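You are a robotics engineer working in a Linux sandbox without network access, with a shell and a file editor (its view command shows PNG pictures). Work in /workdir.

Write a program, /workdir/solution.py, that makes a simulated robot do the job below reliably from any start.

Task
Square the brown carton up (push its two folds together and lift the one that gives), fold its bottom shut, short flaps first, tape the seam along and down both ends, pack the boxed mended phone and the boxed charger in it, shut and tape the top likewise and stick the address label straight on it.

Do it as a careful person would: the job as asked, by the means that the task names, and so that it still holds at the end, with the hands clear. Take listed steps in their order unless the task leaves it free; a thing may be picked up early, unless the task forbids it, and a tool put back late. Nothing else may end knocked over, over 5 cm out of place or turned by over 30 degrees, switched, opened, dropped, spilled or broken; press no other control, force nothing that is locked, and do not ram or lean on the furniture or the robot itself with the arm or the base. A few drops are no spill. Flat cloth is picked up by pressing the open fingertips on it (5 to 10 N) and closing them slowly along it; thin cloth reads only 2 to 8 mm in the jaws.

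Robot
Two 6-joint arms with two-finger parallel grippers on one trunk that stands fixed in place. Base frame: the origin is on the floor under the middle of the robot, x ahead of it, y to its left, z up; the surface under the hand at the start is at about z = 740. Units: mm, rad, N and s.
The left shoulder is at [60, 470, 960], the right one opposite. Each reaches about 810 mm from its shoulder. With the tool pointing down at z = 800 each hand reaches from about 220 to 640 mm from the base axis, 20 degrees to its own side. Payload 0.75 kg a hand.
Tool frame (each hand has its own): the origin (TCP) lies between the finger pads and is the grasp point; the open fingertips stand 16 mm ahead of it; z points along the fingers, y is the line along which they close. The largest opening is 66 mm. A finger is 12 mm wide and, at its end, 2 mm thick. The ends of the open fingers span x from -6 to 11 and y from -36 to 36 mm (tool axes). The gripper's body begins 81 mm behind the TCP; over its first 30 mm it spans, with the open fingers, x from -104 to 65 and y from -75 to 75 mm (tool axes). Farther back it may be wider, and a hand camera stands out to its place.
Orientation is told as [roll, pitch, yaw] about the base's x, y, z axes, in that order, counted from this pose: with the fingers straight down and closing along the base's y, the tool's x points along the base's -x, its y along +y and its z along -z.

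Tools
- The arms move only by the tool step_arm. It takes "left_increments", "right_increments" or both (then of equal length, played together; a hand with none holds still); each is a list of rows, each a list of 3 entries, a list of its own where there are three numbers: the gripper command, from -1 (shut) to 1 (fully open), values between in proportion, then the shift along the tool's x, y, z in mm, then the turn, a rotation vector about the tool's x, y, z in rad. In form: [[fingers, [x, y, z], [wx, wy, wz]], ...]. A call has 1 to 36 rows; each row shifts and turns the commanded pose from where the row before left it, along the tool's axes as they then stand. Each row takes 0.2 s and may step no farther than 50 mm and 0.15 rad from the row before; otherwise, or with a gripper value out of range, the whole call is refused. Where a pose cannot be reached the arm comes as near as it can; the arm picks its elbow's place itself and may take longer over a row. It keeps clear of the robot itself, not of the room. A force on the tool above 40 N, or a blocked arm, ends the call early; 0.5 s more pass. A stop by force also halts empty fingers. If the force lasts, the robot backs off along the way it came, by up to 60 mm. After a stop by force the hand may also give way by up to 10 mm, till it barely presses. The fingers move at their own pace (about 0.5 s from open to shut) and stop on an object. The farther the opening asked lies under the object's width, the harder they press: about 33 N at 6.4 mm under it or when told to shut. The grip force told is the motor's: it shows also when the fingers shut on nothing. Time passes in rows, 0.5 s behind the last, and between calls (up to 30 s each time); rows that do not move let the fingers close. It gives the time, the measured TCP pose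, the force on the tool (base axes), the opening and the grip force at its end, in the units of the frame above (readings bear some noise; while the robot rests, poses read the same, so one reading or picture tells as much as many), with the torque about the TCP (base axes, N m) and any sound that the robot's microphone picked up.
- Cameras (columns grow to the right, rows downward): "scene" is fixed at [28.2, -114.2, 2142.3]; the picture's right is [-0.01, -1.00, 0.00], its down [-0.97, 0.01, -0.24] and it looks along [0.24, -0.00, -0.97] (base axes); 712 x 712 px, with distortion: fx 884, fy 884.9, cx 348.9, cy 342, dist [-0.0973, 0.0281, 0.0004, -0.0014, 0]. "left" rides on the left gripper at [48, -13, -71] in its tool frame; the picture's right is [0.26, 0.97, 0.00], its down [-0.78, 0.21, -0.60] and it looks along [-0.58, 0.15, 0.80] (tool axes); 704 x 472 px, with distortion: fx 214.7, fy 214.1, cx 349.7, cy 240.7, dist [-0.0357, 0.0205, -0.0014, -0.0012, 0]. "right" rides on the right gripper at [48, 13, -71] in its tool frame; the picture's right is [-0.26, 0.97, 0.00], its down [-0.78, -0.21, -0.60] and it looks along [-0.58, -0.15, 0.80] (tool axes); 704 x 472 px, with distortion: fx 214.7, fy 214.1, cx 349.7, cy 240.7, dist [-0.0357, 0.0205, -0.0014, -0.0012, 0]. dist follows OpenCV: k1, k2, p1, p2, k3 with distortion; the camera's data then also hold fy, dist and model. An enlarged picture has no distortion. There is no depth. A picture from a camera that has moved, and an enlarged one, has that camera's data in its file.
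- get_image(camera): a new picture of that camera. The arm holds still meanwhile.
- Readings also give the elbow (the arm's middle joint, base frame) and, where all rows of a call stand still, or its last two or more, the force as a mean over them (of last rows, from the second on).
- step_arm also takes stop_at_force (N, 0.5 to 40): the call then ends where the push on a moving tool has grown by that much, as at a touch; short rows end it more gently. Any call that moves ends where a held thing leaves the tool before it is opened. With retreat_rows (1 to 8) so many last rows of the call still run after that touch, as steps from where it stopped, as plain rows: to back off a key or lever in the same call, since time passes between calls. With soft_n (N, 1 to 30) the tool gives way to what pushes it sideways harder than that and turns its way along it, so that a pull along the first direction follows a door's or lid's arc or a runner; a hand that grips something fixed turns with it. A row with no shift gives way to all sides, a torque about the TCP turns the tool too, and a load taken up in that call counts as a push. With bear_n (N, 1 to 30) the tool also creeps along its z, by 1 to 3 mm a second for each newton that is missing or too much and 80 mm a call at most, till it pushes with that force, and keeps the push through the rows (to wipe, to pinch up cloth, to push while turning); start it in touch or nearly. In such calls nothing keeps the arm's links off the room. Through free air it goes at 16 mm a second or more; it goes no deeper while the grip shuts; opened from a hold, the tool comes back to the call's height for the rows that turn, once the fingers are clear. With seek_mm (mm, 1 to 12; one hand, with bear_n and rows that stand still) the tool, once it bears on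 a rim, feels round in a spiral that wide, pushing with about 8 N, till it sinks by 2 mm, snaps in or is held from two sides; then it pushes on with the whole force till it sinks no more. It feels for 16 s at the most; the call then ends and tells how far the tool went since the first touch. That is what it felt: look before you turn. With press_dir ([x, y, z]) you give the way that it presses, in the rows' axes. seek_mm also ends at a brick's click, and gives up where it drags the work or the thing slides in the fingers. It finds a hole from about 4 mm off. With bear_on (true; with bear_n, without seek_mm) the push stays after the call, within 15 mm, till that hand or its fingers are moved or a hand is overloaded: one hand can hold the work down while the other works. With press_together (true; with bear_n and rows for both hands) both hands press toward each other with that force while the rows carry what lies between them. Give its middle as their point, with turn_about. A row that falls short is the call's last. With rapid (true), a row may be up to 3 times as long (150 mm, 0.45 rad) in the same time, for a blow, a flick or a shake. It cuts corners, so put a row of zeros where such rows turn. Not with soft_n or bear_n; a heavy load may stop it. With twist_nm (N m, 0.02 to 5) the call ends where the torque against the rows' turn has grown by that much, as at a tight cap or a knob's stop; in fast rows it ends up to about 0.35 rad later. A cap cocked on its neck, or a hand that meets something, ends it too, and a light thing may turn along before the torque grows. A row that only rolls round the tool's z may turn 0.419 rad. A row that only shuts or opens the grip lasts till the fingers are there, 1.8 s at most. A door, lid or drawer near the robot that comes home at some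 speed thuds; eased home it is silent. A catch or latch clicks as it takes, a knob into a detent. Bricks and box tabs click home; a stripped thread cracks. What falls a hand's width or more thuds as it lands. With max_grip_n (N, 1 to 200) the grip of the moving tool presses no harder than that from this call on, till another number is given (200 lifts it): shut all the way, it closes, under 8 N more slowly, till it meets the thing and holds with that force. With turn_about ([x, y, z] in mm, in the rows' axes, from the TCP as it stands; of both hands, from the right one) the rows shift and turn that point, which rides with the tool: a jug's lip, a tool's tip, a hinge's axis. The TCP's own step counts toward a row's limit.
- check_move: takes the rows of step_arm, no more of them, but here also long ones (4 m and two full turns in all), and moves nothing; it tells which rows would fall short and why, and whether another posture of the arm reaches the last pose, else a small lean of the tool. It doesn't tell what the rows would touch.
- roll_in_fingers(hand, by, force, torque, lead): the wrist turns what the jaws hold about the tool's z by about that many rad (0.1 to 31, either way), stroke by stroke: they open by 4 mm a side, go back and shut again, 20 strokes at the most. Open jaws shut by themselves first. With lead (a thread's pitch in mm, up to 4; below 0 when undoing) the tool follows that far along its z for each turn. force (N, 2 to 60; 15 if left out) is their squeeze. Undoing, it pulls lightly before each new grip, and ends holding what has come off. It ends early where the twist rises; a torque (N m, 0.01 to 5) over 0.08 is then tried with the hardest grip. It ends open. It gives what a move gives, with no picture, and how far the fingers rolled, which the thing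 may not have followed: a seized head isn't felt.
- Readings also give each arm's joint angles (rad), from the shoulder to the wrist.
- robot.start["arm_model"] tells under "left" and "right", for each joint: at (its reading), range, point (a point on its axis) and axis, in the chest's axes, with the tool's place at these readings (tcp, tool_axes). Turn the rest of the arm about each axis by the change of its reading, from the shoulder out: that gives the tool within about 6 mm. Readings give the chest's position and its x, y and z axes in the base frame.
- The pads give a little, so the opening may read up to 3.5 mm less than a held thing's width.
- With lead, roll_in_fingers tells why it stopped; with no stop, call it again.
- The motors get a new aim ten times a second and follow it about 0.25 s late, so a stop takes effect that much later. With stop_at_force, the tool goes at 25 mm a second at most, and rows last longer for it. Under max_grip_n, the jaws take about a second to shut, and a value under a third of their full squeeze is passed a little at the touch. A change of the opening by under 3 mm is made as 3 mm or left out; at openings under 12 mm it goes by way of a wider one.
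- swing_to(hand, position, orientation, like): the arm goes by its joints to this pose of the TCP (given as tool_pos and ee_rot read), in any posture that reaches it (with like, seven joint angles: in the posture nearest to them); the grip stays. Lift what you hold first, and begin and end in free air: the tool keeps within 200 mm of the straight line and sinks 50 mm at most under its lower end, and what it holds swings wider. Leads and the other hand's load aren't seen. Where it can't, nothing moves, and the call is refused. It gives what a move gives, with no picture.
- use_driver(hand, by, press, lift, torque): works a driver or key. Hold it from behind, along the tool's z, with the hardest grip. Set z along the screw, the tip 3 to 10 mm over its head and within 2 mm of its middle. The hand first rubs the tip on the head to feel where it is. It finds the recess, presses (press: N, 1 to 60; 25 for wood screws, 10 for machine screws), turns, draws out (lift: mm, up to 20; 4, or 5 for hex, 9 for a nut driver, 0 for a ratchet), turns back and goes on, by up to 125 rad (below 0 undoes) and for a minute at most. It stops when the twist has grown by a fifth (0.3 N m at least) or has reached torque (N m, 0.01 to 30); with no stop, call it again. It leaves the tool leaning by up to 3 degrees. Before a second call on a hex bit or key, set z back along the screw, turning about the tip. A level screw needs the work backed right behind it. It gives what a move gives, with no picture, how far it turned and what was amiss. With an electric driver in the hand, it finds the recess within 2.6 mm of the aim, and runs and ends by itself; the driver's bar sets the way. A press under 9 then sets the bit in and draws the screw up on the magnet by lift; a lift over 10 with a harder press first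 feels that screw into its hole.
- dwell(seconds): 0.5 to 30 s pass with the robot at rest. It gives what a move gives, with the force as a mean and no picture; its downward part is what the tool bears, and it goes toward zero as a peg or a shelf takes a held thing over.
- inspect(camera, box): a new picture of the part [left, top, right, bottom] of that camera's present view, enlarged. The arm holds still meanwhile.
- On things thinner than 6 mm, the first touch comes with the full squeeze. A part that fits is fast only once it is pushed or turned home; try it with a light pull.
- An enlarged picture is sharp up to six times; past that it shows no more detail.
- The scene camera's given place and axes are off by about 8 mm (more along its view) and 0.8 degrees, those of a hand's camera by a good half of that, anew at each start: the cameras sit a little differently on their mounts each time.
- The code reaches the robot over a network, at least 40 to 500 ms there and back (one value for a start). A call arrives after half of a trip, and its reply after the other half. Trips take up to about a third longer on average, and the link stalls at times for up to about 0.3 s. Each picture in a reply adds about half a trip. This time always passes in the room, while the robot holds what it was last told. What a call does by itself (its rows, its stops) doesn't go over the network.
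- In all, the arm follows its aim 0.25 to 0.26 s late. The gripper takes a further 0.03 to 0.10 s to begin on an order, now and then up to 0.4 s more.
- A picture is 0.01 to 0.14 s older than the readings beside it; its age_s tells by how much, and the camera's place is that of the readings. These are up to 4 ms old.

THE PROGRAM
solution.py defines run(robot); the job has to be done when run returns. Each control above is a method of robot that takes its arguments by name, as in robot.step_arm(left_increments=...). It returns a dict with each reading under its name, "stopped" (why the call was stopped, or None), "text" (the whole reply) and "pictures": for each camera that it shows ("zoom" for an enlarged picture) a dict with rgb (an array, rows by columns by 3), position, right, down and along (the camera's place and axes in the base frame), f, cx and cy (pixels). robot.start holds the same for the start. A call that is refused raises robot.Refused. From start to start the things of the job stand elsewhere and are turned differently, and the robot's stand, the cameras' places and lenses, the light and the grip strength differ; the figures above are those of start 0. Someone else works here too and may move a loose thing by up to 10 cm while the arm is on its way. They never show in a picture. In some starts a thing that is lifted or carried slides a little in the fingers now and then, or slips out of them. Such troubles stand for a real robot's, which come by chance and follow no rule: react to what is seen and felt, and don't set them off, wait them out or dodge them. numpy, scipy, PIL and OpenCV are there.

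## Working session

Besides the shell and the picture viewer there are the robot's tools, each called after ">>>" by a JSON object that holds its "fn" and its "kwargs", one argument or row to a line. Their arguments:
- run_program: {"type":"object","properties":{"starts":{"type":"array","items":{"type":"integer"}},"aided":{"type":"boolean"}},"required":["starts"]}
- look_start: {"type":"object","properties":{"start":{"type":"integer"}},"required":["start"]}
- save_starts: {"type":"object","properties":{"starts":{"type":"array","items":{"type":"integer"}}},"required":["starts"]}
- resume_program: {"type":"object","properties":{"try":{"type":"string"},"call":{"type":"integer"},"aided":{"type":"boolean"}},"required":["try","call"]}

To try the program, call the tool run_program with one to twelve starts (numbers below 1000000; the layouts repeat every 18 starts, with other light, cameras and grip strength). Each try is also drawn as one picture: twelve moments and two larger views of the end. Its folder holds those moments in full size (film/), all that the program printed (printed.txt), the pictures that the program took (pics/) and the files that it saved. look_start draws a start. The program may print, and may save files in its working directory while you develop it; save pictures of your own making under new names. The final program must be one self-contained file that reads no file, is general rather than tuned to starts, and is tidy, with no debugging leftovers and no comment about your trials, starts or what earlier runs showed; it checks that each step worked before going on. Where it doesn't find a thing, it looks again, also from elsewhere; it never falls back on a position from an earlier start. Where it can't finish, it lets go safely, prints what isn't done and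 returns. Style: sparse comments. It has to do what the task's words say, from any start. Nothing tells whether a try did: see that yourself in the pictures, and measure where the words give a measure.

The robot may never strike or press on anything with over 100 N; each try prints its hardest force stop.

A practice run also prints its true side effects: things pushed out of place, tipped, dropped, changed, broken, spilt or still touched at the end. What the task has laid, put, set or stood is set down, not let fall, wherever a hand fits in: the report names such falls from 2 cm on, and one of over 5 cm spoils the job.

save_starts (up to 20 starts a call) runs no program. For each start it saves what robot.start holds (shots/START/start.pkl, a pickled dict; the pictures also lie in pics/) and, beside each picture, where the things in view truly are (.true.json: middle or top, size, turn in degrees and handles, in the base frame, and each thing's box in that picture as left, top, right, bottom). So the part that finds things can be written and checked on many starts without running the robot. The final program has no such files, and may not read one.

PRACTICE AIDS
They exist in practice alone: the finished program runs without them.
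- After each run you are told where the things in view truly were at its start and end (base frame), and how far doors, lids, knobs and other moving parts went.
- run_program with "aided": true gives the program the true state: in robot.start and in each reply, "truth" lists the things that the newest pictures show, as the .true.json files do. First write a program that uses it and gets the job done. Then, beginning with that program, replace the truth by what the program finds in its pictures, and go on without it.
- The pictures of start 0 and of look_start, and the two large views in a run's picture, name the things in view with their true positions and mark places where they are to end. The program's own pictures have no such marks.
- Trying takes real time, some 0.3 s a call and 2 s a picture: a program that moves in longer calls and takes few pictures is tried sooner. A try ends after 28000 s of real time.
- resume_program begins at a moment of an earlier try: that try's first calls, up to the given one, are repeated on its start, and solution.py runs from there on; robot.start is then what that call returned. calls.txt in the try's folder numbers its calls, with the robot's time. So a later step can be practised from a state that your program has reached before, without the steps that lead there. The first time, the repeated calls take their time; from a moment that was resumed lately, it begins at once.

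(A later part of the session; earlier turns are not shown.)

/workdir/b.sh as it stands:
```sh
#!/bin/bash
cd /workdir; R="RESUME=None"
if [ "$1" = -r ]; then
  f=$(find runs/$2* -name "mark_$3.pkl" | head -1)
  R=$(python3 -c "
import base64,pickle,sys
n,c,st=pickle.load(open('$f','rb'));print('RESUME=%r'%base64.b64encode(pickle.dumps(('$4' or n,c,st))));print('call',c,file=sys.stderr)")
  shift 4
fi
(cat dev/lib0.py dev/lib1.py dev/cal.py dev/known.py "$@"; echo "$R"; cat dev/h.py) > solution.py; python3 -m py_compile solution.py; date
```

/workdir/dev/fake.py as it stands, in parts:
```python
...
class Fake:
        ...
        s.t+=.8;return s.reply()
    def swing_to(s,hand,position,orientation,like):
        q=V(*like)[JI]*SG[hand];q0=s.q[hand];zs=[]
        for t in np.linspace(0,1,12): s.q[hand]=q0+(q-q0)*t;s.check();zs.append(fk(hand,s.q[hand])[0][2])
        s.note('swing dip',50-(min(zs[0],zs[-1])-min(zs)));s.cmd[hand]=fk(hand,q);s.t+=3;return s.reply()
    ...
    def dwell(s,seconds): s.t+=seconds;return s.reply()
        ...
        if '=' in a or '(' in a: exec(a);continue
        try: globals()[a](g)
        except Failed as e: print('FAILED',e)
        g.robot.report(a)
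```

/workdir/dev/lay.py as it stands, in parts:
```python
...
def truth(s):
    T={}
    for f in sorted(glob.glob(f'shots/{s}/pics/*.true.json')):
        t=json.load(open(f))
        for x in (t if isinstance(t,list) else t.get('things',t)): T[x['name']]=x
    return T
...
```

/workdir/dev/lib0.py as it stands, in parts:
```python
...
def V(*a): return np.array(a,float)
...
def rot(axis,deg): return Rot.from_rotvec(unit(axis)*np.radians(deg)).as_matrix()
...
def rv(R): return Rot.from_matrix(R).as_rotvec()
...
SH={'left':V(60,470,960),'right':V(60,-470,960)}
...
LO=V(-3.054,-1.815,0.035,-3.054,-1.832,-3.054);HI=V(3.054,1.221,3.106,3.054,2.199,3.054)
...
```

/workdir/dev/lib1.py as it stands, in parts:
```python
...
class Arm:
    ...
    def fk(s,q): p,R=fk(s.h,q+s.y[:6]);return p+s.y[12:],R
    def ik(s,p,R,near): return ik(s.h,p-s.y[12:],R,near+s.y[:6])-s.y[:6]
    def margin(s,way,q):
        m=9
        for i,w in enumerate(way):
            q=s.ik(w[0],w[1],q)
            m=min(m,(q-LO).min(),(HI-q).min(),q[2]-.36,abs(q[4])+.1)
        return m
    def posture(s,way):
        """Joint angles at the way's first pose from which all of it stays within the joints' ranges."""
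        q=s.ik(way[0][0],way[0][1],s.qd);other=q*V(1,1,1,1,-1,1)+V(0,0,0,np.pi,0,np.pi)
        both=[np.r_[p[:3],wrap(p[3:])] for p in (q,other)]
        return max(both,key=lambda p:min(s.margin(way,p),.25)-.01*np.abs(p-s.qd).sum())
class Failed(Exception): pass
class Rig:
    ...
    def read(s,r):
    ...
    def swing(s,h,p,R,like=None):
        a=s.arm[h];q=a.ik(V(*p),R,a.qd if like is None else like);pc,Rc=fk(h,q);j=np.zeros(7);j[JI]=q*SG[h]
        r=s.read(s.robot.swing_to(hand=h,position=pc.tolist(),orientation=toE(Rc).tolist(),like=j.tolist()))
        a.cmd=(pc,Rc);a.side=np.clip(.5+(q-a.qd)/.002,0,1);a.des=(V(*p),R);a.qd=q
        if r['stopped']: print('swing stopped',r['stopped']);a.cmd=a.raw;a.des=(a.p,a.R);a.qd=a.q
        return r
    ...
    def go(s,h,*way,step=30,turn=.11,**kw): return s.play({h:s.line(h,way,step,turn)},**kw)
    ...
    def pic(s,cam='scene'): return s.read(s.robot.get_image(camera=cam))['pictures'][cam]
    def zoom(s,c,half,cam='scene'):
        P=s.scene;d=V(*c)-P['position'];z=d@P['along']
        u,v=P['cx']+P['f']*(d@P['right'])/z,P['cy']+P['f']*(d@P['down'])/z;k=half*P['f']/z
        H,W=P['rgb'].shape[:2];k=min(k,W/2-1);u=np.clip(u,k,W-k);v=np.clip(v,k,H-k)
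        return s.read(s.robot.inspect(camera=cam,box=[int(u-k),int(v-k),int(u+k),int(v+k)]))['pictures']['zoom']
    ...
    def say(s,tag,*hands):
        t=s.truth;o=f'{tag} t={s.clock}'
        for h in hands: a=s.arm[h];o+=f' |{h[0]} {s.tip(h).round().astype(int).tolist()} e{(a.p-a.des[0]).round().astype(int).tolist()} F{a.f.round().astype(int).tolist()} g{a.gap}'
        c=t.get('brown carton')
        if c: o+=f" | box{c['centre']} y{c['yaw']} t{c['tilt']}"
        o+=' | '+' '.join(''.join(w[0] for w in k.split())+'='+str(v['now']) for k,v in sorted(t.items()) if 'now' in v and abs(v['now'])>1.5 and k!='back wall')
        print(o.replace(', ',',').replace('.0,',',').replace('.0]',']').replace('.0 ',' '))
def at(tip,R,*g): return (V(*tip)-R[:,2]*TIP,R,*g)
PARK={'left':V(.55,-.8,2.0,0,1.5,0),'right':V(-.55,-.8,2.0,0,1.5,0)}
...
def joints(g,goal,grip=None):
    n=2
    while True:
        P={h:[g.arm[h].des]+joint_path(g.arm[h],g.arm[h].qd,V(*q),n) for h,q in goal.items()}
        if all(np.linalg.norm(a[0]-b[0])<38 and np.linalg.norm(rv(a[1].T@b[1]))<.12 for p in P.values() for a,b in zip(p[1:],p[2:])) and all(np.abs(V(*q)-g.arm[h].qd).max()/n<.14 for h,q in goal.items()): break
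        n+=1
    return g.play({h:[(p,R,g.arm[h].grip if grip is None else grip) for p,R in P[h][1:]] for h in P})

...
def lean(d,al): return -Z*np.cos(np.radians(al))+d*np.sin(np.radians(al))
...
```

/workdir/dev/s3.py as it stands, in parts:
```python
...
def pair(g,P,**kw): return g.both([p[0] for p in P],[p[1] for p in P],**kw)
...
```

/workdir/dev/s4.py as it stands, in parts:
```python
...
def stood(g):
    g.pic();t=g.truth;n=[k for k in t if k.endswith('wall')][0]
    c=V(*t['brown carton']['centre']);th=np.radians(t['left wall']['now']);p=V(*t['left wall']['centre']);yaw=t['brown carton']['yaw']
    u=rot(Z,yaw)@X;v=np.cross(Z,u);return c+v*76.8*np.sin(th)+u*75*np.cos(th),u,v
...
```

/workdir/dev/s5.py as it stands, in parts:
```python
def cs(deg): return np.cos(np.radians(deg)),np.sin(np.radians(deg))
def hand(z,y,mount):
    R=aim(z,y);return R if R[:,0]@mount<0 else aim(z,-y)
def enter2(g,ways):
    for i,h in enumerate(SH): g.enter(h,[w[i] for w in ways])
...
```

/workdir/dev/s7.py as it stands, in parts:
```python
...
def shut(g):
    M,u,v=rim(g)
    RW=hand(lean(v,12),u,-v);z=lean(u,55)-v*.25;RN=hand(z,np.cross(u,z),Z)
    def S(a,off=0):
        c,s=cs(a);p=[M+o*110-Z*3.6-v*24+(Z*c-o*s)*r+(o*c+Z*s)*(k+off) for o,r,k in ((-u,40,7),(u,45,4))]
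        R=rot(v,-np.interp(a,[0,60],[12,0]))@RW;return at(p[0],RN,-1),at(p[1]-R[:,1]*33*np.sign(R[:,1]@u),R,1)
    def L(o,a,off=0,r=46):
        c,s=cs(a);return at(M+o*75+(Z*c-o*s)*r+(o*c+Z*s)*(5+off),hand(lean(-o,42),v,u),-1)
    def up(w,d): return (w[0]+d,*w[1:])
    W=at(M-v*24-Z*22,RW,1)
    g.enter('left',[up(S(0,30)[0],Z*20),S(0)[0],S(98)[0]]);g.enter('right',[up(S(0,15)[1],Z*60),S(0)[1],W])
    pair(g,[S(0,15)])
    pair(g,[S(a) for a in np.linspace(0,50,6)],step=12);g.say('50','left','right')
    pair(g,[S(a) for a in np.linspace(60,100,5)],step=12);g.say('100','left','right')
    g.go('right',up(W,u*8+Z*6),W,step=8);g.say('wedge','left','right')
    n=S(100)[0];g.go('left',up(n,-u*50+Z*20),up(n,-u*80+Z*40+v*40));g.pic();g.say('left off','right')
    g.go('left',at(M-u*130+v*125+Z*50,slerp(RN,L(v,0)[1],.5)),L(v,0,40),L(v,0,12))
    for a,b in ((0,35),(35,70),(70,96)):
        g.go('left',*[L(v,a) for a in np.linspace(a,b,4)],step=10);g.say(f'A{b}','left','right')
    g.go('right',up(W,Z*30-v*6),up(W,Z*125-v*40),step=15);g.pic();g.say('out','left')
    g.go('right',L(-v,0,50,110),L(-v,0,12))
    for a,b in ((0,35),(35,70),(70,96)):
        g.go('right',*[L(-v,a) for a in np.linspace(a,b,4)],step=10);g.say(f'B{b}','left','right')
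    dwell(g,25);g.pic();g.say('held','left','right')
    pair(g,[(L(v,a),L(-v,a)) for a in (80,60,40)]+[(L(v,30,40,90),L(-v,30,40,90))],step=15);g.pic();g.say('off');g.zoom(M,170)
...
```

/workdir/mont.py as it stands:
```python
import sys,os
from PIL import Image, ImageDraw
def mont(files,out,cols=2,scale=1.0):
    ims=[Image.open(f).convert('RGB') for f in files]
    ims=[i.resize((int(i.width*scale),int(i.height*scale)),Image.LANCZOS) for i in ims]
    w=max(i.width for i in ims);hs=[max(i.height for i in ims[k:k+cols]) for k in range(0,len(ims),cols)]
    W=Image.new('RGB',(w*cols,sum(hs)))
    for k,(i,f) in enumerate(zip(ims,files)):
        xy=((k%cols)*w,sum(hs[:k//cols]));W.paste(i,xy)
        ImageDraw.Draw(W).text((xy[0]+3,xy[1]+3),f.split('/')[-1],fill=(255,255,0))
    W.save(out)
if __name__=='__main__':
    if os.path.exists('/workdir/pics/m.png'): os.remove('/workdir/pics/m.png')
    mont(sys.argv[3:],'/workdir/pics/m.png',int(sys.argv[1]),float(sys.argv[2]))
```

```bash
cd /workdir && cat runs/035*/calls.txt | tail -28 | cut -c1-150; ls runs/035*/film; python3 mont.py 4 0.5 runs/035*/film/0[0-7]*.png
```

```text
70 172.9 s step_arm
71 174.4 s step_arm
72 174.8 s get_image
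73 175.3 s get_image
74 175.9 s get_image
75 178.2 s swing_to
76 180.3 s swing_to
77 181.9 s step_arm
78 184.2 s step_arm
79 186.0 s step_arm
80 188.1 s step_arm
81 189.7 s step_arm
82 190.2 s get_image
83 196.0 s step_arm
84 197.9 s step_arm
85 199.6 s step_arm
86 201.2 s step_arm
87 204.1 s step_arm
88 204.4 s get_image
89 209.1 s step_arm
90 210.9 s step_arm
91 212.6 s step_arm
92 214.3 s step_arm
93 240.1 s dwell
94 240.5 s get_image
95 243.6 s step_arm
96 243.9 s get_image
97 244.5 s inspect
00_174s.png
01_175s.png
02_175s.png
03_176s.png
04_186s.png
05_190s.png
06_201s.png
07_204s.png
08_240s.png
09_241s.png
10_244s.png
11_245s.png
```

View /workdir/pics/m.png

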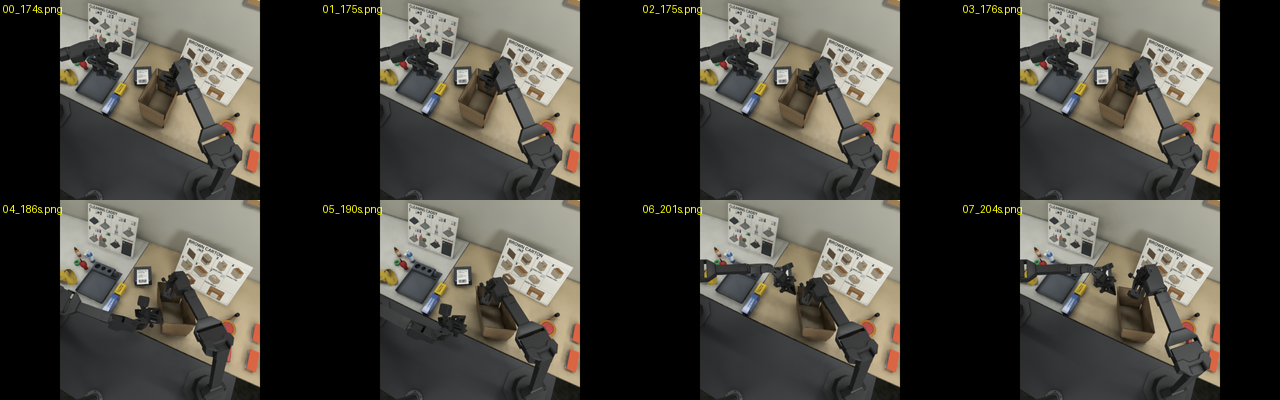

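```bash
cd /workdir && cat > dev/plan.py <<'E'
def balls(gap):
    fingers=[(0,s*(gap/2+y),z,r) for s in(-1,1) for y,z,r in((1,10,7),(5,-5,12),(9,-25,19),(13,-50,27))]
    return np.array(fingers+[(0,y,-88,24) for y in(-58,-30,0,30,58)]+[(42,0,-84,30),(-87,0,-116,38),(-45,0,-120,32)]+[(0,0,z,42) for z in(-125,-160,-200)],float)
def body(a,q):
    p,R,P,A=fk(a.h,q+a.y[:6],True);B=balls(33*(a.grip+1) if a.load is None else 50)
    if a.load is not None: B=np.vstack([B,a.load])
    t=np.linspace(0,.86,7)[:,None]
    return np.vstack([B[:,:3]@R.T+p,P[2]+(P[3]-P[2])*t,P[1]+(P[2]-P[1])*t[3:]])+a.y[12:],np.r_[B[:,3],np.full(7,38),np.full(4,45)]
def room(g,h):
    a=g.arm[h];C2,r2=body(*[(b,b.qd) for b in g.arm.values() if b is not a][0]);c,R,half=(np.array(k) for k in zip(*g.boxes.values()))
    def clear(q):
        C,r=body(a,q);d=np.abs(np.einsum('bni,bij->bnj',C-c[:,None],R))-half[:,None]
        things=(np.linalg.norm(np.maximum(d,0),axis=2)+np.minimum(d.max(2),0)-r).min(1)
        return np.r_[things,(np.linalg.norm(C[:,None]-C2,axis=2)-r[:,None]-r2).min()]
    return clear
def route(g,h,goal,margin=30):
    a=g.arm[h];clear=room(g,h);start=a.qd;ends=[(q,np.minimum(clear(q)-3,margin)) for q in(start,goal)];W=V(550,500,400,150,220,110)
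    def free(p,q):
        n=int(np.linalg.norm((q-p)*W)/14)+2
        for t in np.random.permutation(np.linspace(0,1,n)):
            x=p+(q-p)*t;need=np.minimum(margin,np.min([m+.15*np.linalg.norm((x-e)*W) for e,m in ends],0))
            if (clear(x)<need).any(): return False
        return True
    if free(start,goal): return [goal]
    rng=np.random.default_rng(0);best=None
    def lifted(q):
        p,R=a.fk(q);return a.ik(p+rng.normal(0,50,3)+Z*rng.uniform(0,130)-R[:,2]*rng.uniform(0,90),R,q)
    def valid(q): return (q>LO+.05).all() and (q<HI-.05).all() and q[2]>.36 and abs(q[4])>.3
    trees=[[(start,[])],[(goal,[goal])]];found=[]
    for i in range(1500):
        k=i%2;base,way=trees[k][rng.integers(len(trees[k]))]
        q=lifted(base) if rng.random()<.5 else base+((goal,start)[k]-base)*rng.random()+rng.normal(0,130,6)/W
        if not valid(q) or not free(base,q): continue
        way=way+[q] if k==0 else [q]+way;trees[k].append((q,way))
        other,rest=min(trees[1-k],key=lambda n:np.linalg.norm((n[0]-q)*W))
        if free(q,other):
            found.append(way+rest if k==0 else rest+way)
            if len(found)>2: break
    if not found: raise Failed(f'no free way for the {h} arm')
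    way=min(found,key=lambda w:np.linalg.norm(np.diff([start]+w,axis=0)*W,axis=1).sum());out=[];q=start
    while way:
        k=next(k for k in range(len(way)-1,-1,-1) if k==0 or free(q,way[k]));q=way[k];out.append(q);way=way[k+1:]
    return out
def swing_q(g,h,q): g.swing(h,*g.arm[h].fk(q),like=q)
def travel(g,h,goal):
    a=g.arm[h]
    for q in route(g,h,goal):
        p=a.qd
        if p[4]*q[4]<0:
            t0,t1=np.clip(sorted((V(-.25,.25)-p[4])/(q[4]-p[4])),0,1)
            if t0>0: joints(g,{h:p+(q-p)*t0})
            swing_q(g,h,p+(q-p)*t1)
        joints(g,{h:q})
    swing_q(g,h,goal)
def enter(g,h,way):
    a=g.arm[h];q=a.posture(way);m=a.margin(way,q)
    if m<.1: print('margin',h,round(m,2),q.round(2).tolist())
    if m<0: raise Failed(f'the {h} arm cannot reach')
    travel(g,h,q)
Rig.enter=enter;Arm.load=None
def world(g,carton=None):
    T=g.seen;B={'platform':(V(-200,0,783),np.eye(3),V(377,700,50)),'table':(V(500,0,640),np.eye(3),V(900,1500,100))}
    for k in ('label feeder','red tape gun','boxed mended phone','boxed charger'):
        if k in T: B[k.split()[-1]]=(V(*T[k]['centre']),rot(Z,T[k]['yaw']),V(*T[k]['size'])/2)
    if 'leaflet' in T: t=T['leaflet'];B['leaflet']=(V(*t['centre']),rot(Z,t['yaw'])@rot(X,-36),V(210,4,164))
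    if carton:
        M,u,top=carton;B['carton']=(V(M[0],M[1],740),np.c_[u,np.cross(Z,u),Z],V(116,81,top-740))
    g.boxes=B
E
sed -i 's#dev/known.py "#dev/known.py dev/plan.py "#' b.sh
sed -i 's/^    M,u,v=rim(g)$/    M,u,v=rim(g);world(g,(M,u,M[2]+76))/' dev/s7.py
sed -i "s/    def swing_to(s,hand,position,orientation,like):/    def inspect(s,**k): return s.reply()\n&/; s/^        try: globals()\[a\](g)/        import time;t0=time.time()\n&/; s/g.robot.report(a)/g.robot.report(a+f' cpu{time.time()-t0:.0f}')/" dev/fake.py
./b.sh -r 033 shorts shut dev/s1.py dev/s3.py dev/s4.py dev/s5.py dev/s6.py dev/s7.py && python3 dev/fake.py shut
```

```text
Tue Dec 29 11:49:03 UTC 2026
== shut cpu1 78s [arms 18@17]call 72
```

>>> {"fn": "resume_program", "kwargs": {
  "try": "033_start17",
  "call": 72,
  "aided": true
}}

```text
start 17: the program ran to its end; ended at 231 s after 29 calls; force stops 1, the hardest at 40 N; side effects: none; picture: runs/036_start17/film.png
truly, at the start (base frame, mm): brown carton middle [435.0, -138.0, 742.0], turned -92.0 degrees; boxed mended phone middle [252.0, 91.0, 765.0], turned -98.0 degrees; brown carton inside top [390.0, -136.0, 818.0], turned -92.0 degrees; boxed charger middle [347.0, 77.0, 755.0], turned 167.0 degrees; address label middle [523.0, 110.0, 815.0], turned -62.0 degrees; brown carton back wall middle [430.0, -288.0, 751.0], turned to 178.0 degrees (shut 90.0, open 0.0); brown carton back bottom flap middle [341.0, -285.0, 751.0], turned to 0.0 degrees (shut 90.0, open 0.0); brown carton back top flap middle [518.0, -291.0, 751.0], turned to 0.0 degrees (shut 90.0, open 0.0); brown carton front bottom flap middle [346.0, -135.0, 742.0], turned to 0.0 degrees (shut 90.0, open 0.0); brown carton left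 wall middle [436.0, -103.0, 748.0], turned to 2.0 degrees (shut 90.0, open 0.0); brown carton left bottom flap middle [351.0, -100.0, 748.0], turned to 0.0 degrees (shut 90.0, open 0.0); brown carton front top flap middle [523.0, -141.0, 742.0], turned to 0.0 degrees (shut 90.0, open 0.0); brown carton left top flap middle [521.0, -106.0, 748.0], turned to 0.0 degrees (shut 90.0, open 0.0); label feeder middle [546.0, 122.0, 777.0], turned -62.0 degrees; red tape gun middle [394.0, -521.0, 769.0], turned 10.0 degrees; leaflet middle [716.0, -282.0, 873.0], turned -97.0 degrees
truly, at the end (base frame, mm): brown carton middle [387.0, -198.0, 866.0], turned 1.0 degrees; boxed mended phone middle [273.0, 216.0, 765.0], turned 0.0 degrees; brown carton inside top [386.0, -122.0, 911.0], turned 1.0 degrees; boxed charger middle [401.0, 220.0, 755.0], turned 180.0 degrees; address label middle [524.0, 110.0, 815.0], turned -62.0 degrees; brown carton back bottom flap middle [384.0, -46.0, 955.0], turned to 1.4 degrees (shut 90.0, open 0.0); brown carton front bottom flap middle [387.0, -197.0, 955.0], turned to 1.3 degrees (shut 90.0, open 0.0); brown carton right bottom flap middle [464.0, -120.0, 932.0], turned to 60.2 degrees (shut 90.0, open 0.0); brown carton left bottom flap middle [303.0, -123.0, 938.0], turned to 50.4 degrees (shut 90.0, open 0.0); brown carton back wall middle [384.0, -45.0, 866.0], turned to 89.7 degrees (shut 90.0, open 0.0); brown carton right wall middle [498.0, -120.0, 866.0], turned to 90.3 degrees (shut 90.0, open 0.0); brown carton left wall middle [274.0, -123.0, 866.0], turned to 90.3 degrees (shut 90.0, open 0.0); brown carton back top flap middle [384.0, -46.0, 778.0], turned to 1.6 degrees (shut 90.0, open 0.0); brown carton front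 top flap middle [388.0, -199.0, 778.0], turned to -1.3 degrees (shut 90.0, open 0.0); brown carton right top flap middle [498.0, -120.0, 782.0], turned to 0.0 degrees (shut 90.0, open 0.0); brown carton left top flap middle [275.0, -123.0, 782.0], turned to 1.2 degrees (shut 90.0, open 0.0)
truly, parts that move: brown carton back wall turns from 90 (shut) to 0 (open) degrees: 178 at the start, 89.7 to 178 on the way, 89.7 at the end; brown carton back bottom flap turns from 90 (shut) to 0 (open) degrees: 0 at the start, -8.6 to 6.5 on the way, 1.4 at the end; brown carton back top flap turns from 90 (shut) to 0 (open) degrees: 0 at the start, -0.6 to 3.4 on the way, 1.6 at the end; brown carton front bottom flap turns from 90 (shut) to 0 (open) degrees: 0 at the start, -5.1 to 4.7 on the way, 1.3 at the end; brown carton left wall turns from 90 (shut) to 0 (open) degrees: 2 at the start, 2 to 90.3 on the way, 90.3 at the end; brown carton left bottom flap turns from 90 (shut) to 0 (open) degrees: 0 at the start, 0 to 89.3 on the way, 50.4 at the end; brown carton front top flap turns from 90 (shut) to 0 (open) degrees: 0 at the start, -3.8 to 3.3 on the way, -1.3 at the end; brown carton left top flap turns from 90 (shut) to 0 (open) degrees: 0 at the start, 0 to 1.3 on the way, 1.2 at the end
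50 t=194.8 |l [297,-108,950] e[-13,-8,6] F[-7,3,4] g0 |r [447,-103,950] e[8,-4,6] F[6,2,5] g66 | box[393,-167,866] y4 t90 | bbf=-2.7 ftf=3.3 lbf=24 lw=81.9 rbf=35 rw=81.9
100 t=196.7 |l [320,-107,937] e[-5,-7,23] F[-5,2,15] g0 |r [437,-101,929] e[9,-2,20] F[3,-4,21] g65.8 | box[401,-165,866] y5 t90 | bbf=-8.6 btf=2.1 fbf=-5.1 ftf=1.7 lbf=60.1 lw=84.5 rbf=68.7 rw=84.5
wedge t=198.8 |l [325,-103,922] e[0,-3,9] F[0,-3,7] g0 |r [399,-99,899] e[4,0,5] F[9,6,3] g65.5 | box[395,-162,866] y5 t90 | btf=1.8 lbf=89.2 lw=87.4 rbf=102.4 rw=87.4
left off t=200.5 |r [398,-99,900] e[3,0,5] F[6,4,3] g65.5 | box[395,-162,866] y5 t90 | btf=1.8 lbf=89.3 lw=87.4 rbf=101.9 rw=87.4
A35 t=208.5 |l [399,-21,958] e[4,2,1] F[-4,8,0] g0 |r [397,-100,901] e[2,0,6] F[4,0,3] g65.3 | box[389,-173,866] y2 t90 | bbf=6.5 lbf=84.2 lw=87.6 rbf=101.8 rw=87.6
A70 t=210.2 |l [400,-39,937] e[5,3,0] F[-6,10,0] g0 |r [397,-100,901] e[2,-1,6] F[4,1,3] g65.6 | box[384,-195,866] y1 t90 | bbf=4.3 ftf=2.5 lbf=51.4 lw=87.4 rbf=102.2 rw=87.4
A96 t=211.9 |l [398,-46,918] e[4,1,2] F[1,1,2] g0 |r [396,-99,901] e[2,0,7] F[3,2,1] g65.6 | box[388,-204,866] y4 t90 | bbf=1.7 ftf=2.9 lbf=50.3 lw=87.4 rbf=101.9 rw=87.4
out t=214.8 |l [394,-48,916] e[0,-1,-1] F[1,-1,2] g0 | box[383,-211,866] y2 t90 | ftf=1.8 lbf=50.3 lw=88 rbf=60.3 rw=88.0
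B35 t=221.7 |l [393,-47,914] e[-1,-1,-3] F[0,0,1] g0 |r [396,-128,959] e[1,0,1] F[-5,-3,0] g0 | box[383,-207,866] y2 t90 | lbf=50.4 lw=88.5 rbf=60.2 rw=88.5
B70 t=223.4 |l [395,-46,913] e[0,0,-3] F[-1,5,2] g0 |r [399,-111,952] e[5,-3,15] F[-4,-9,14] g0 | box[385,-203,866] y1 t90 | fbf=4.6 lbf=50.5 lw=90.3 rbf=60.2 rw=90.3
B96 t=225 |l [399,-42,912] e[4,4,-5] F[-2,12,5] g0 |r [404,-106,954] e[8,-3,37] F[-8,-16,33] g0 | box[387,-199,866] y1 t90 | btf=3.3 fbf=4.7 ftf=-3.7 lbf=50.5 lw=90.3 rbf=60.2 rw=90.3
held t=225.9 |l [399,-42,912] e[5,5,-5] F[-2,2,0] g0 |r [403,-106,955] e[8,-2,38] F[-2,-2,2] g0 | box[387,-199,866] y1 t90 | btf=3.2 fbf=4.5 ftf=-2.9 lbf=50.4 lw=90.3 rbf=60.3 rw=90.3
off t=229.4 | box[387,-198,866] y1 t90 | btf=1.6 lbf=50.4 lw=90.3 rbf=60.2 rw=90.3
```

```bash
cd /workdir
cat > dev/s7.py <<'E'
def rim(g):
    M,u,v=stood(g);M=M+Z*50.5;world(g,(M,u,M[2]+76));return M,u,v
def up(w,d): return (w[0]+d,*w[1:])
def shorts(g):
    M,u,v=rim(g)
    def P(a,r=40,off=0):
        out=[];c,s=cs(a)
        for o in (-u,u):
            R=hand(lean(-o,np.interp(a,[0,90,120,150,170],[32,18,12,2,0]))+v*.18,u,v)
            out.append(at(M+o*110-Z*3.6+v*20+(Z*c-o*s)*r+(o*c+Z*s)*(4+off),R,-1))
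        return out
    for h in SH: g.fingers(h,-1)
    enter2(g,[P(0,60,35),P(90),P(170)])
    pair(g,[P(0,40,15)])
    for a,b in ((0,100),(100,140),(140,160),(160,175)):
        pair(g,[P(a) for a in np.linspace(a,b,2+(b-a)//12)],step=12);g.say(f'to{b}','left','right')
    dwell(g,25);g.pic();g.say('held')
    pair(g,[P(a) for a in np.linspace(175,70,8)]+[P(30,120,20)],step=20);g.pic();g.say('off')
def turn(g):
    M,u,v=rim(g);M2=V(380,-85,M[2]);yaw=90-np.degrees(np.arctan2(v[1],v[0]))
    travel(g,'left',PARK['left'])
    def P(t,h=0,grip=-1):
        w=rot(Z,yaw*t)@v;return (M+(M2-M)*t-w*76.8+Z*(50+h),hand(-Z,w,-np.cross(Z,w)),grip)
    g.enter('right',[P(0,60),P(0),P(.5),P(1)]);g.go('right',P(0,60,0),P(0,0,0));g.fingers('right',-1,max_grip_n=15)
    g.go('right',*[P(t,1) for t in np.linspace(0,1,6)],step=12,turn=.08);g.say('turned','right')
    g.fingers('right',0,max_grip_n=200);g.go('right',P(1,60,0));g.pic();g.say('off')
def longs(g):
    M,u,v=rim(g)
    def P(a,r=46,off=0):
        c,s=cs(a);return [at(M+o*75+(Z*c-o*s)*r+(o*c+Z*s)*(5+off),hand(lean(-o,42),v,u),-1) for o in (v,-v)]
    enter2(g,[P(0,55,40),P(0),P(90)]);pair(g,[P(0,46,15)])
    for a,b in ((0,30),(30,70),(70,100)):
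        pair(g,[P(a) for a in np.linspace(a,b,4)],step=8);g.say(f'long{b}','left','right')
    dwell(g,20);pair(g,[P(a) for a in (80,60,40)]+[P(30,90,40)],step=15);g.pic();g.say('off');g.zoom(M,170)
def tape(g): pass
STEPS=[shorts,turn,longs,tape]
E
./b.sh -r 028 shorts shorts dev/s1.py dev/s3.py dev/s4.py dev/s5.py dev/s7.py && python3 dev/fake.py shorts turn
```

```text
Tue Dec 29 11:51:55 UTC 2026
== shorts cpu0 62s [arms 28@14] [l joints 1@14] [l q4 1@4] [r joints 9@2] [r q4 1@8]
== turn cpu0 29s [r joints 15@3]call 62
```

>>> {"fn": "resume_program", "kwargs": {
  "try": "028_start17",
  "call": 62,
  "aided": true
}}

```text
start 17: the program ran to its end; ended at 287 s after 47 calls; force stops 0; side effects: none; picture: runs/037_start17/film.png
truly, at the start (base frame, mm): brown carton middle [435.0, -138.0, 742.0], turned -92.0 degrees; boxed mended phone middle [252.0, 91.0, 765.0], turned -98.0 degrees; brown carton inside top [390.0, -136.0, 818.0], turned -92.0 degrees; boxed charger middle [347.0, 77.0, 755.0], turned 167.0 degrees; address label middle [523.0, 110.0, 815.0], turned -62.0 degrees; brown carton back wall middle [430.0, -288.0, 751.0], turned to 178.0 degrees (shut 90.0, open 0.0); brown carton back bottom flap middle [341.0, -285.0, 751.0], turned to 0.0 degrees (shut 90.0, open 0.0); brown carton back top flap middle [518.0, -291.0, 751.0], turned to 0.0 degrees (shut 90.0, open 0.0); brown carton front bottom flap middle [346.0, -135.0, 742.0], turned to 0.0 degrees (shut 90.0, open 0.0); brown carton left wall middle [436.0, -103.0, 748.0], turned to 2.0 degrees (shut 90.0, open 0.0); brown carton left bottom flap middle [351.0, -100.0, 748.0], turned to 0.0 degrees (shut 90.0, open 0.0); brown carton front top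 flap middle [523.0, -141.0, 742.0], turned to 0.0 degrees (shut 90.0, open 0.0); brown carton left top flap middle [521.0, -106.0, 748.0], turned to 0.0 degrees (shut 90.0, open 0.0); label feeder middle [546.0, 122.0, 777.0], turned -62.0 degrees; red tape gun middle [394.0, -521.0, 769.0], turned 10.0 degrees; leaflet middle [716.0, -282.0, 873.0], turned -97.0 degrees
truly, at the end (base frame, mm): brown carton middle [380.0, -167.0, 866.0], turned -1.0 degrees; boxed mended phone middle [273.0, 216.0, 765.0], turned 0.0 degrees; brown carton inside top [381.0, -90.0, 911.0], turned -1.0 degrees; boxed charger middle [401.0, 220.0, 755.0], turned 180.0 degrees; address label middle [524.0, 110.0, 815.0], turned -62.0 degrees; brown carton front bottom flap middle [380.0, -136.0, 940.0], turned to 53.3 degrees (shut 90.0, open 0.0); brown carton back bottom flap middle [388.0, -44.0, 940.0], turned to 53.3 degrees (shut 90.0, open 0.0); brown carton right bottom flap middle [458.0, -89.0, 911.0], turned to 93.3 degrees (shut 90.0, open 0.0); brown carton left bottom flap middle [310.0, -91.0, 911.0], turned to 93.2 degrees (shut 90.0, open 0.0); brown carton back wall middle [388.0, -13.0, 866.0], turned to 92.6 degrees (shut 90.0, open 0.0); brown carton right wall middle [496.0, -91.0, 866.0], turned to 87.4 degrees (shut 90.0, open 0.0); brown carton left wall middle [272.0, -88.0, 866.0], turned to 87.4 degrees (shut 90.0, open 0.0); brown carton front top flap middle [380.0, -167.0, 778.0], turned to -0.0 degrees (shut 90.0, open 0.0); brown carton back top flap middle [388.0, -14.0, 778.0], turned to 1.3 degrees (shut 90.0, open 0.0); brown carton right top flap middle [496.0, -91.0, 782.0], turned to 0.0 degrees (shut 90.0, open 0.0); brown carton left top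 flap middle [273.0, -88.0, 782.0], turned to 1.2 degrees (shut 90.0, open 0.0)
truly, parts that move: brown carton back wall turns from 90 (shut) to 0 (open) degrees: 178 at the start, 88.4 to 178 on the way, 92.6 at the end; brown carton back bottom flap turns from 90 (shut) to 0 (open) degrees: 0 at the start, 0 to 90.4 on the way, 53.3 at the end; brown carton back top flap turns from 90 (shut) to 0 (open) degrees: 0 at the start, -0.2 to 1.8 on the way, 1.3 at the end; brown carton front bottom flap turns from 90 (shut) to 0 (open) degrees: 0 at the start, -0.5 to 90.4 on the way, 53.3 at the end; brown carton left wall turns from 90 (shut) to 0 (open) degrees: 2 at the start, 2 to 91.6 on the way, 87.4 at the end; brown carton left bottom flap turns from 90 (shut) to 0 (open) degrees: 0 at the start, 0 to 153.7 on the way, 93.2 at the end; brown carton front top flap turns from 90 (shut) to 0 (open) degrees: 0 at the start, -0.2 to 3.3 on the way, -0 at the end; brown carton left top flap turns from 90 (shut) to 0 (open) degrees: 0 at the start, 0 to 1.3 on the way, 1.2 at the end
to100 t=176.3 |l [408,-52,918] e[6,4,8] F[-5,12,3] g0 |r [395,-197,915] e[3,-2,5] F[-4,-6,4] g0 | box[304,-120,866] y-95 t90 | btf=1.8 lbf=89.4 lw=91.6 rbf=93.1 rw=91.6
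to140 t=178.3 |l [405,-46,894] e[3,-1,9] F[-5,10,1] g0 |r [392,-203,889] e[1,3,4] F[-4,-1,3] g0 | box[301,-119,866] y-95 t90 | ftf=2.9 lbf=126.9 lw=91.5 rbf=131.1 rw=91.5
to160 t=179.8 |l [402,-38,885] e[-1,-4,8] F[7,-13,3] g0 |r [391,-215,880] e[1,3,3] F[1,4,3] g0 | box[300,-119,866] y-94 t90 | ftf=2.8 lbf=145.1 lw=90.3 rbf=151.2 rw=90.3
to175 t=181.3 |l [397,-34,882] e[-7,-10,8] F[7,-24,2] g0 |r [390,-217,879] e[0,10,6] F[6,16,2] g0 | box[296,-120,866] y-93 t90 | ftf=3.3 lbf=153.7 lw=88.7 rbf=154 rw=88.7
held t=207.1 | box[294,-120,867] y-93 t90 | lbf=153.7 lw=88.4 rbf=153.8 rw=88.4
off t=211.3 | box[297,-119,866] y-94 t90 | lbf=93.3 lw=88.4 rbf=93.4 rw=88.4
turned t=237.4 |r [380,-163,952] e[0,-1,1] F[-5,-5,-2] g2.6 | box[382,-165,869] y0 t91 | lbf=93.3 lw=87.4 rbf=93.3 rw=87.4
off t=240.4 | box[382,-166,866] y0 t90 | lbf=93.2 lw=87.4 rbf=93.3 rw=87.4
long30 t=257.8 |l [394,-27,961] e[8,6,2] F[-5,14,2] g0 |r [391,-152,959] e[6,-6,1] F[-4,-12,2] g0 | box[384,-167,866] y-1 t90 | bbf=19.7 fbf=21.5 lbf=93.2 lw=87.4 rbf=93.3 rw=87.4
long70 t=260.1 |l [394,-51,942] e[8,5,5] F[-5,13,5] g0 |r [392,-127,941] e[6,-5,4] F[1,-8,6] g0 | box[384,-167,866] y-1 t90 | bbf=59 fbf=61 lbf=93.2 lw=87.4 rbf=93.3 rw=87.4
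long100 t=262.3 |l [394,-59,923] e[8,2,9] F[3,3,8] g0 |r [392,-121,919] e[6,-3,6] F[2,-4,8] g0 | box[384,-167,866] y-1 t90 | bbf=85.8 fbf=90.4 lbf=93.2 lw=87.4 rbf=93.3 rw=87.4
off t=286.2 | box[380,-167,866] y-1 t90 | bbf=53.3 fbf=53.3 lbf=93.2 lw=87.4 rbf=93.3 rw=87.4
```

```bash
cd /workdir
cat > dev/s8.py <<'E'
ROLLER=V(295,-33.5,0);HOLD=V(112,0,0)
GT=np.c_[-X,Y,-Z]
def gun_hand(roller,Q,*grip): return (roller+Q@(HOLD-ROLLER),Q@GT.T,*grip)
def gun_load():
    P=[(s,0,0,16) for s in(10,35,60,85)]+[(190+33*np.cos(a),27+33*np.sin(a),0,36) for a in np.arange(6)*1.047]+[(255,-10,0,34),(293,-30,-12,20),(293,-30,12,20)]
    P=np.array(P,float);P[:,:3]=(P[:,:3]-HOLD)@GT.T;return P
def gsay(g,tag):
    t=g.truth.get('red tape gun');a=g.arm['right'];o=''
    if t and 'handles' in t:
        c=GT.T@a.R.T@(V(*t['centre'])-a.p)+HOLD;h=GT.T@a.R.T@(V(*t['handles'][0])-a.p)+HOLD;o=f"c{c.round()} h{h.round()}"
    b=g.truth.get('brown carton');T=g.truth
    o=f"{tag} {g.clock} e{(a.p-a.des[0]).round()} er{np.degrees(rv(a.R@a.des[1].T))} F{a.f.round()} T{a.t.round(2).tolist()} g{a.gap} {o} {b and (b['centre'],b['yaw'])}"+' '.join(''.join(w[0] for w in k.split())+'='+str(v['now']) for k,v in sorted(T.items()) if k in('left wall','front bottom flap','back bottom flap'))
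    print(' '.join(o.replace('.0,',',').replace('.0]',']').replace('. ',' ').replace('.]',']').split()))
def lift_way(g):
    t=g.seen['red tape gun'];Q0=rot(Z,t['yaw']);roller=V(*t['centre'])+Q0@(ROLLER-V(153.5,17,0))
    def P(roll,pitch,h=0):
        Q=Q0@rot(Y,pitch)@rot(X,roll);low=29*abs(Q[2,2])+12*np.hypot(*Q[2,:2])
        return gun_hand(V(*roller[:2],740+low+h),Q)
    return [P(0,0),P(0,6),P(15,14),P(30,20),P(45,25),P(60,30),P(75,35),P(80,40,20),P(90,65,70),P(90,85,120)]
def take_gun(g):
    M,u,v=rim(g);W=lift_way(g);g.gunway=W;g.fingers('right',1)
    g.enter('right',[up(W[0],Z*90)]+W);g.go('right',up(W[0],Z*25),W[0],step=15);gsay(g,'at');g.fingers('right',-1);gsay(g,'shut')
    g.go('right',*W[1:4],step=12);gsay(g,'30');g.go('right',*W[4:7],step=12);gsay(g,'75');g.go('right',*W[7:],step=15);g.pic();gsay(g,'up');g.pic('right')
    g.arm['right'].load=gun_load();del g.seen['red tape gun']
def press_pose(M,u,v,h,k=-72): return at(M+u*k+Z*(3.6+h),hand(lean(u,14),v,-u),1)
def tape_pose(M,u,v,x,z,lam):
    s=lean(u,lam);return gun_hand(M+u*x+Z*z,np.c_[s,np.cross(-v,s),-v])
def press(g):
    M,u,v=rim(g);g.seen.pop('red tape gun',0);world(g,(M,u,M[2]+50));g.fingers('left',1)
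    g.enter('left',[press_pose(M,u,v,75),press_pose(M,u,v,0)]);g.go('left',press_pose(M,u,v,30),press_pose(M,u,v,-6),step=8);g.say('pressed','left')
    g.seen.pop('red tape gun',0);world(g,(M,u,M[2]+5));g.enter('right',[tape_pose(M,u,v,165,-50,0),tape_pose(M,u,v,120,20,0),tape_pose(M,u,v,-120,20,10),tape_pose(M,u,v,-126,-50,55)]);g.pic();gsay(g,'ready')
def tape(g):
    M,u,v=rim(g);T=lambda *a:tape_pose(M,u,v,*a)
    for x in (135,125,120): g.go('right',T(x,-55,0),step=5);gsay(g,f'x{x}')
    g.pic('right')
    for z in (-30,0): g.go('right',T(120,z,0),step=5);gsay(g,f'z{z}')
    g.pic('right');g.zoom(M+u*60,170)
    g.go('right',T(119,6,0),T(115,11,0),T(108,12,0),step=4);gsay(g,'corner')
    for x in (70,30,0): g.go('right',T(x,11,0),step=6);gsay(g,f'x{x}')
    g.pic('right');g.pic('left');g.zoom(M+u*60,170)
def more(g): pass
STEPS=[take_gun,press,tape,more]
E
./b.sh -r 037 tape take_gun dev/s1.py dev/s3.py dev/s4.py dev/s5.py dev/s7.py dev/s8.py && python3 dev/fake.py take_gun press tape | grep -v ' e\['
```

```text
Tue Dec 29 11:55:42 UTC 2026
margin right -0.16 [-0.26, 0.08, 2.2, 0.03, 0.87, -0.43]
FAILED the right arm cannot reach
== take_gun cpu0 1s 
margin left -0.16 [-1.22, 0.99, 0.2, 0.25, 1.87, 2.04]
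FAILED the left arm cannot reach
== press cpu0 1s 
== tape cpu0 23s call 109
```

```bash
cd /workdir && python3 dev/fake.py "
def show(h,W):
    a=g.arm[h];q=a.posture(W)
    for w in W: q=a.ik(w[0],w[1],q);print(w[0].round(),q.round(2).tolist())
show('right',lift_way(g));M,u,v=rim(g)
show('right',[tape_pose(M,u,v,165,-50,0),tape_pose(M,u,v,120,20,0),tape_pose(M,u,v,0,12,0),tape_pose(M,u,v,-120,20,10),tape_pose(M,u,v,-126,-50,55)])
show('left',[press_pose(M,u,v,75),press_pose(M,u,v,0)])"
```

```text
[ 356. -545.  769.] [-0.26, 0.33, 2.26, 0.03, 0.56, -0.43]
[ 357. -545.  789.] [-0.23, 0.31, 2.18, -0.03, 0.76, -0.35]
[ 364. -545.  824.] [-0.33, 0.37, 1.95, 0.16, 1.17, -0.53]
[ 373. -546.  849.] [-0.41, 0.48, 1.75, 0.29, 1.49, -0.58]
[ 385. -550.  867.] [-0.48, 0.61, 1.59, 0.43, 1.75, -0.56]
[ 397. -555.  880.] [-0.54, 0.74, 1.45, 0.59, 1.95, -0.48]
[ 411. -560.  889.] [-0.59, 0.85, 1.37, 0.78, 2.09, -0.35]
[ 424. -561.  919.] [-0.59, 0.84, 1.33, 0.9, 2.17, -0.18]
[ 496. -554. 1002.] [-0.54, 0.89, 1.01, 1.32, 2.25, 0.7]
[ 559. -543. 1057.] [-0.47, 1.21, 0.2, 1.72, 2.22, 1.68]
[ 583.  -94. 1050.] [0.31, 0.82, 0.98, 1.68, 1.26, 1.32]
[ 538.  -93. 1120.] [0.34, 0.59, 1.17, 1.67, 1.23, 1.37]
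[ 418.  -91. 1112.] [0.45, 0.23, 1.77, 1.81, 1.16, 1.09]
[ 266.  -88. 1123.] [0.7, -0.16, 2.23, 2.0, 0.96, 0.77]
[128. -86. 999.] [1.2, -0.04, 2.67, 2.77, 1.12, -0.77]
[ 309.  -89. 1011.] [-1.22, 0.99, 0.2, 0.25, 1.87, 2.04]
[309. -89. 936.] [-1.22, 1.1, 0.2, 0.24, 1.77, 2.01]
```

```bash
cd /workdir && python3 - <<'E'
s=open('dev/s8.py').read()
s=s.replace("def P(roll,pitch,h=0):","def P(roll,pitch,h=0,d=0):").replace("gun_hand(V(*roller[:2],740+low+h),Q)","gun_hand(V(*roller[:2],740+low+h)+d,Q)")
s=s.replace("P(60,30),P(75,35),P(80,40,20),P(90,65,70),P(90,85,120)]","P(55,32),P(60,40),P(60,45,30,V(-20,10,0)),P(65,65,90,V(-70,60,0)),P(75,85,170,V(-110,150,0))]")
s=s.replace("def press_pose(M,u,v,h,k=-72): return at(M+u*k+Z*(3.6+h),hand(lean(u,14),v,-u),1)","def press_pose(M,u,v,h,k=-72):\n    w=rot(Z,-30)@u;return at(M+u*k+Z*(5+h),hand(lean(w,22+max(h,0)*.15),np.cross(Z,w),-u),1)")
open('dev/s8.py','w').write(s)
E
./b.sh -r 037 tape take_gun dev/s1.py dev/s3.py dev/s4.py dev/s5.py dev/s7.py dev/s8.py && python3 dev/fake.py take_gun press tape | grep -v ' e\['
```

```text
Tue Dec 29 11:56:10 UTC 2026
margin right -0.13 [-0.26, 0.08, 2.2, 0.03, 0.87, -0.43]
FAILED the right arm cannot reach
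== take_gun cpu0 1s 
== press cpu0 24s 
== tape cpu0 17s call 109
```

```bash
cd /workdir && python3 - <<'E'
s=open('dev/s8.py').read()
s=s.replace("def P(roll,pitch,h=0,d=0):","def P(roll,pitch,yaw=0,h=0,d=0):").replace("Q=Q0@rot(Y,pitch)","Q=Q0@rot(Z,yaw)@rot(Y,pitch)")
s=s.replace("P(30,20),P(45,25),P(55,32),P(60,40),P(60,45,30,V(-20,10,0)),P(65,65,90,V(-70,60,0)),P(75,85,170,V(-110,150,0))]","P(30,20,-4),P(45,24,-8),P(55,26,-12),P(62,28,-16),P(65,30,-20,35,V(-20,10,0)),P(80,50,-25,100,V(-70,60,0)),P(90,75,-25,170,V(-110,130,0))]")
open('dev/s8.py','w').write(s)
E
./b.sh -r 037 tape take_gun dev/s1.py dev/s3.py dev/s4.py dev/s5.py dev/s7.py dev/s8.py && python3 dev/fake.py "
def show(h,W):
    a=g.arm[h];q=a.posture(W)
    for w in W: q=a.ik(w[0],w[1],q);print(w[0].round(),q.round(2).tolist())
show('right',lift_way(g))" take_gun press tape | grep -v ' e\['
```

```text
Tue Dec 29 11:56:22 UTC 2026
[ 356. -545.  769.] [-0.26, 0.33, 2.26, 0.03, 0.56, -0.43]
[ 357. -545.  789.] [-0.23, 0.31, 2.18, -0.03, 0.76, -0.35]
[ 364. -545.  824.] [-0.33, 0.37, 1.95, 0.16, 1.17, -0.53]
[ 374. -535.  849.] [-0.4, 0.46, 1.79, 0.33, 1.46, -0.53]
[ 384. -528.  864.] [-0.48, 0.55, 1.71, 0.53, 1.63, -0.5]
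[ 390. -522.  870.] [-0.53, 0.59, 1.71, 0.68, 1.69, -0.48]
[ 397. -515.  875.] [-0.56, 0.61, 1.75, 0.81, 1.7, -0.45]
[ 383. -497.  915.] [-0.57, 0.47, 1.88, 0.9, 1.71, -0.39]
[ 384. -457. 1017.] [-0.56, 0.24, 2.04, 1.23, 1.82, 0.09]
[ 418. -412. 1107.] [-0.42, 0.06, 2.02, 1.52, 1.72, 0.79]
== take_gun cpu0 20s [r table 12@4] [r gun -28@5]
== press cpu0 23s 
== tape cpu0 17s call 109
```

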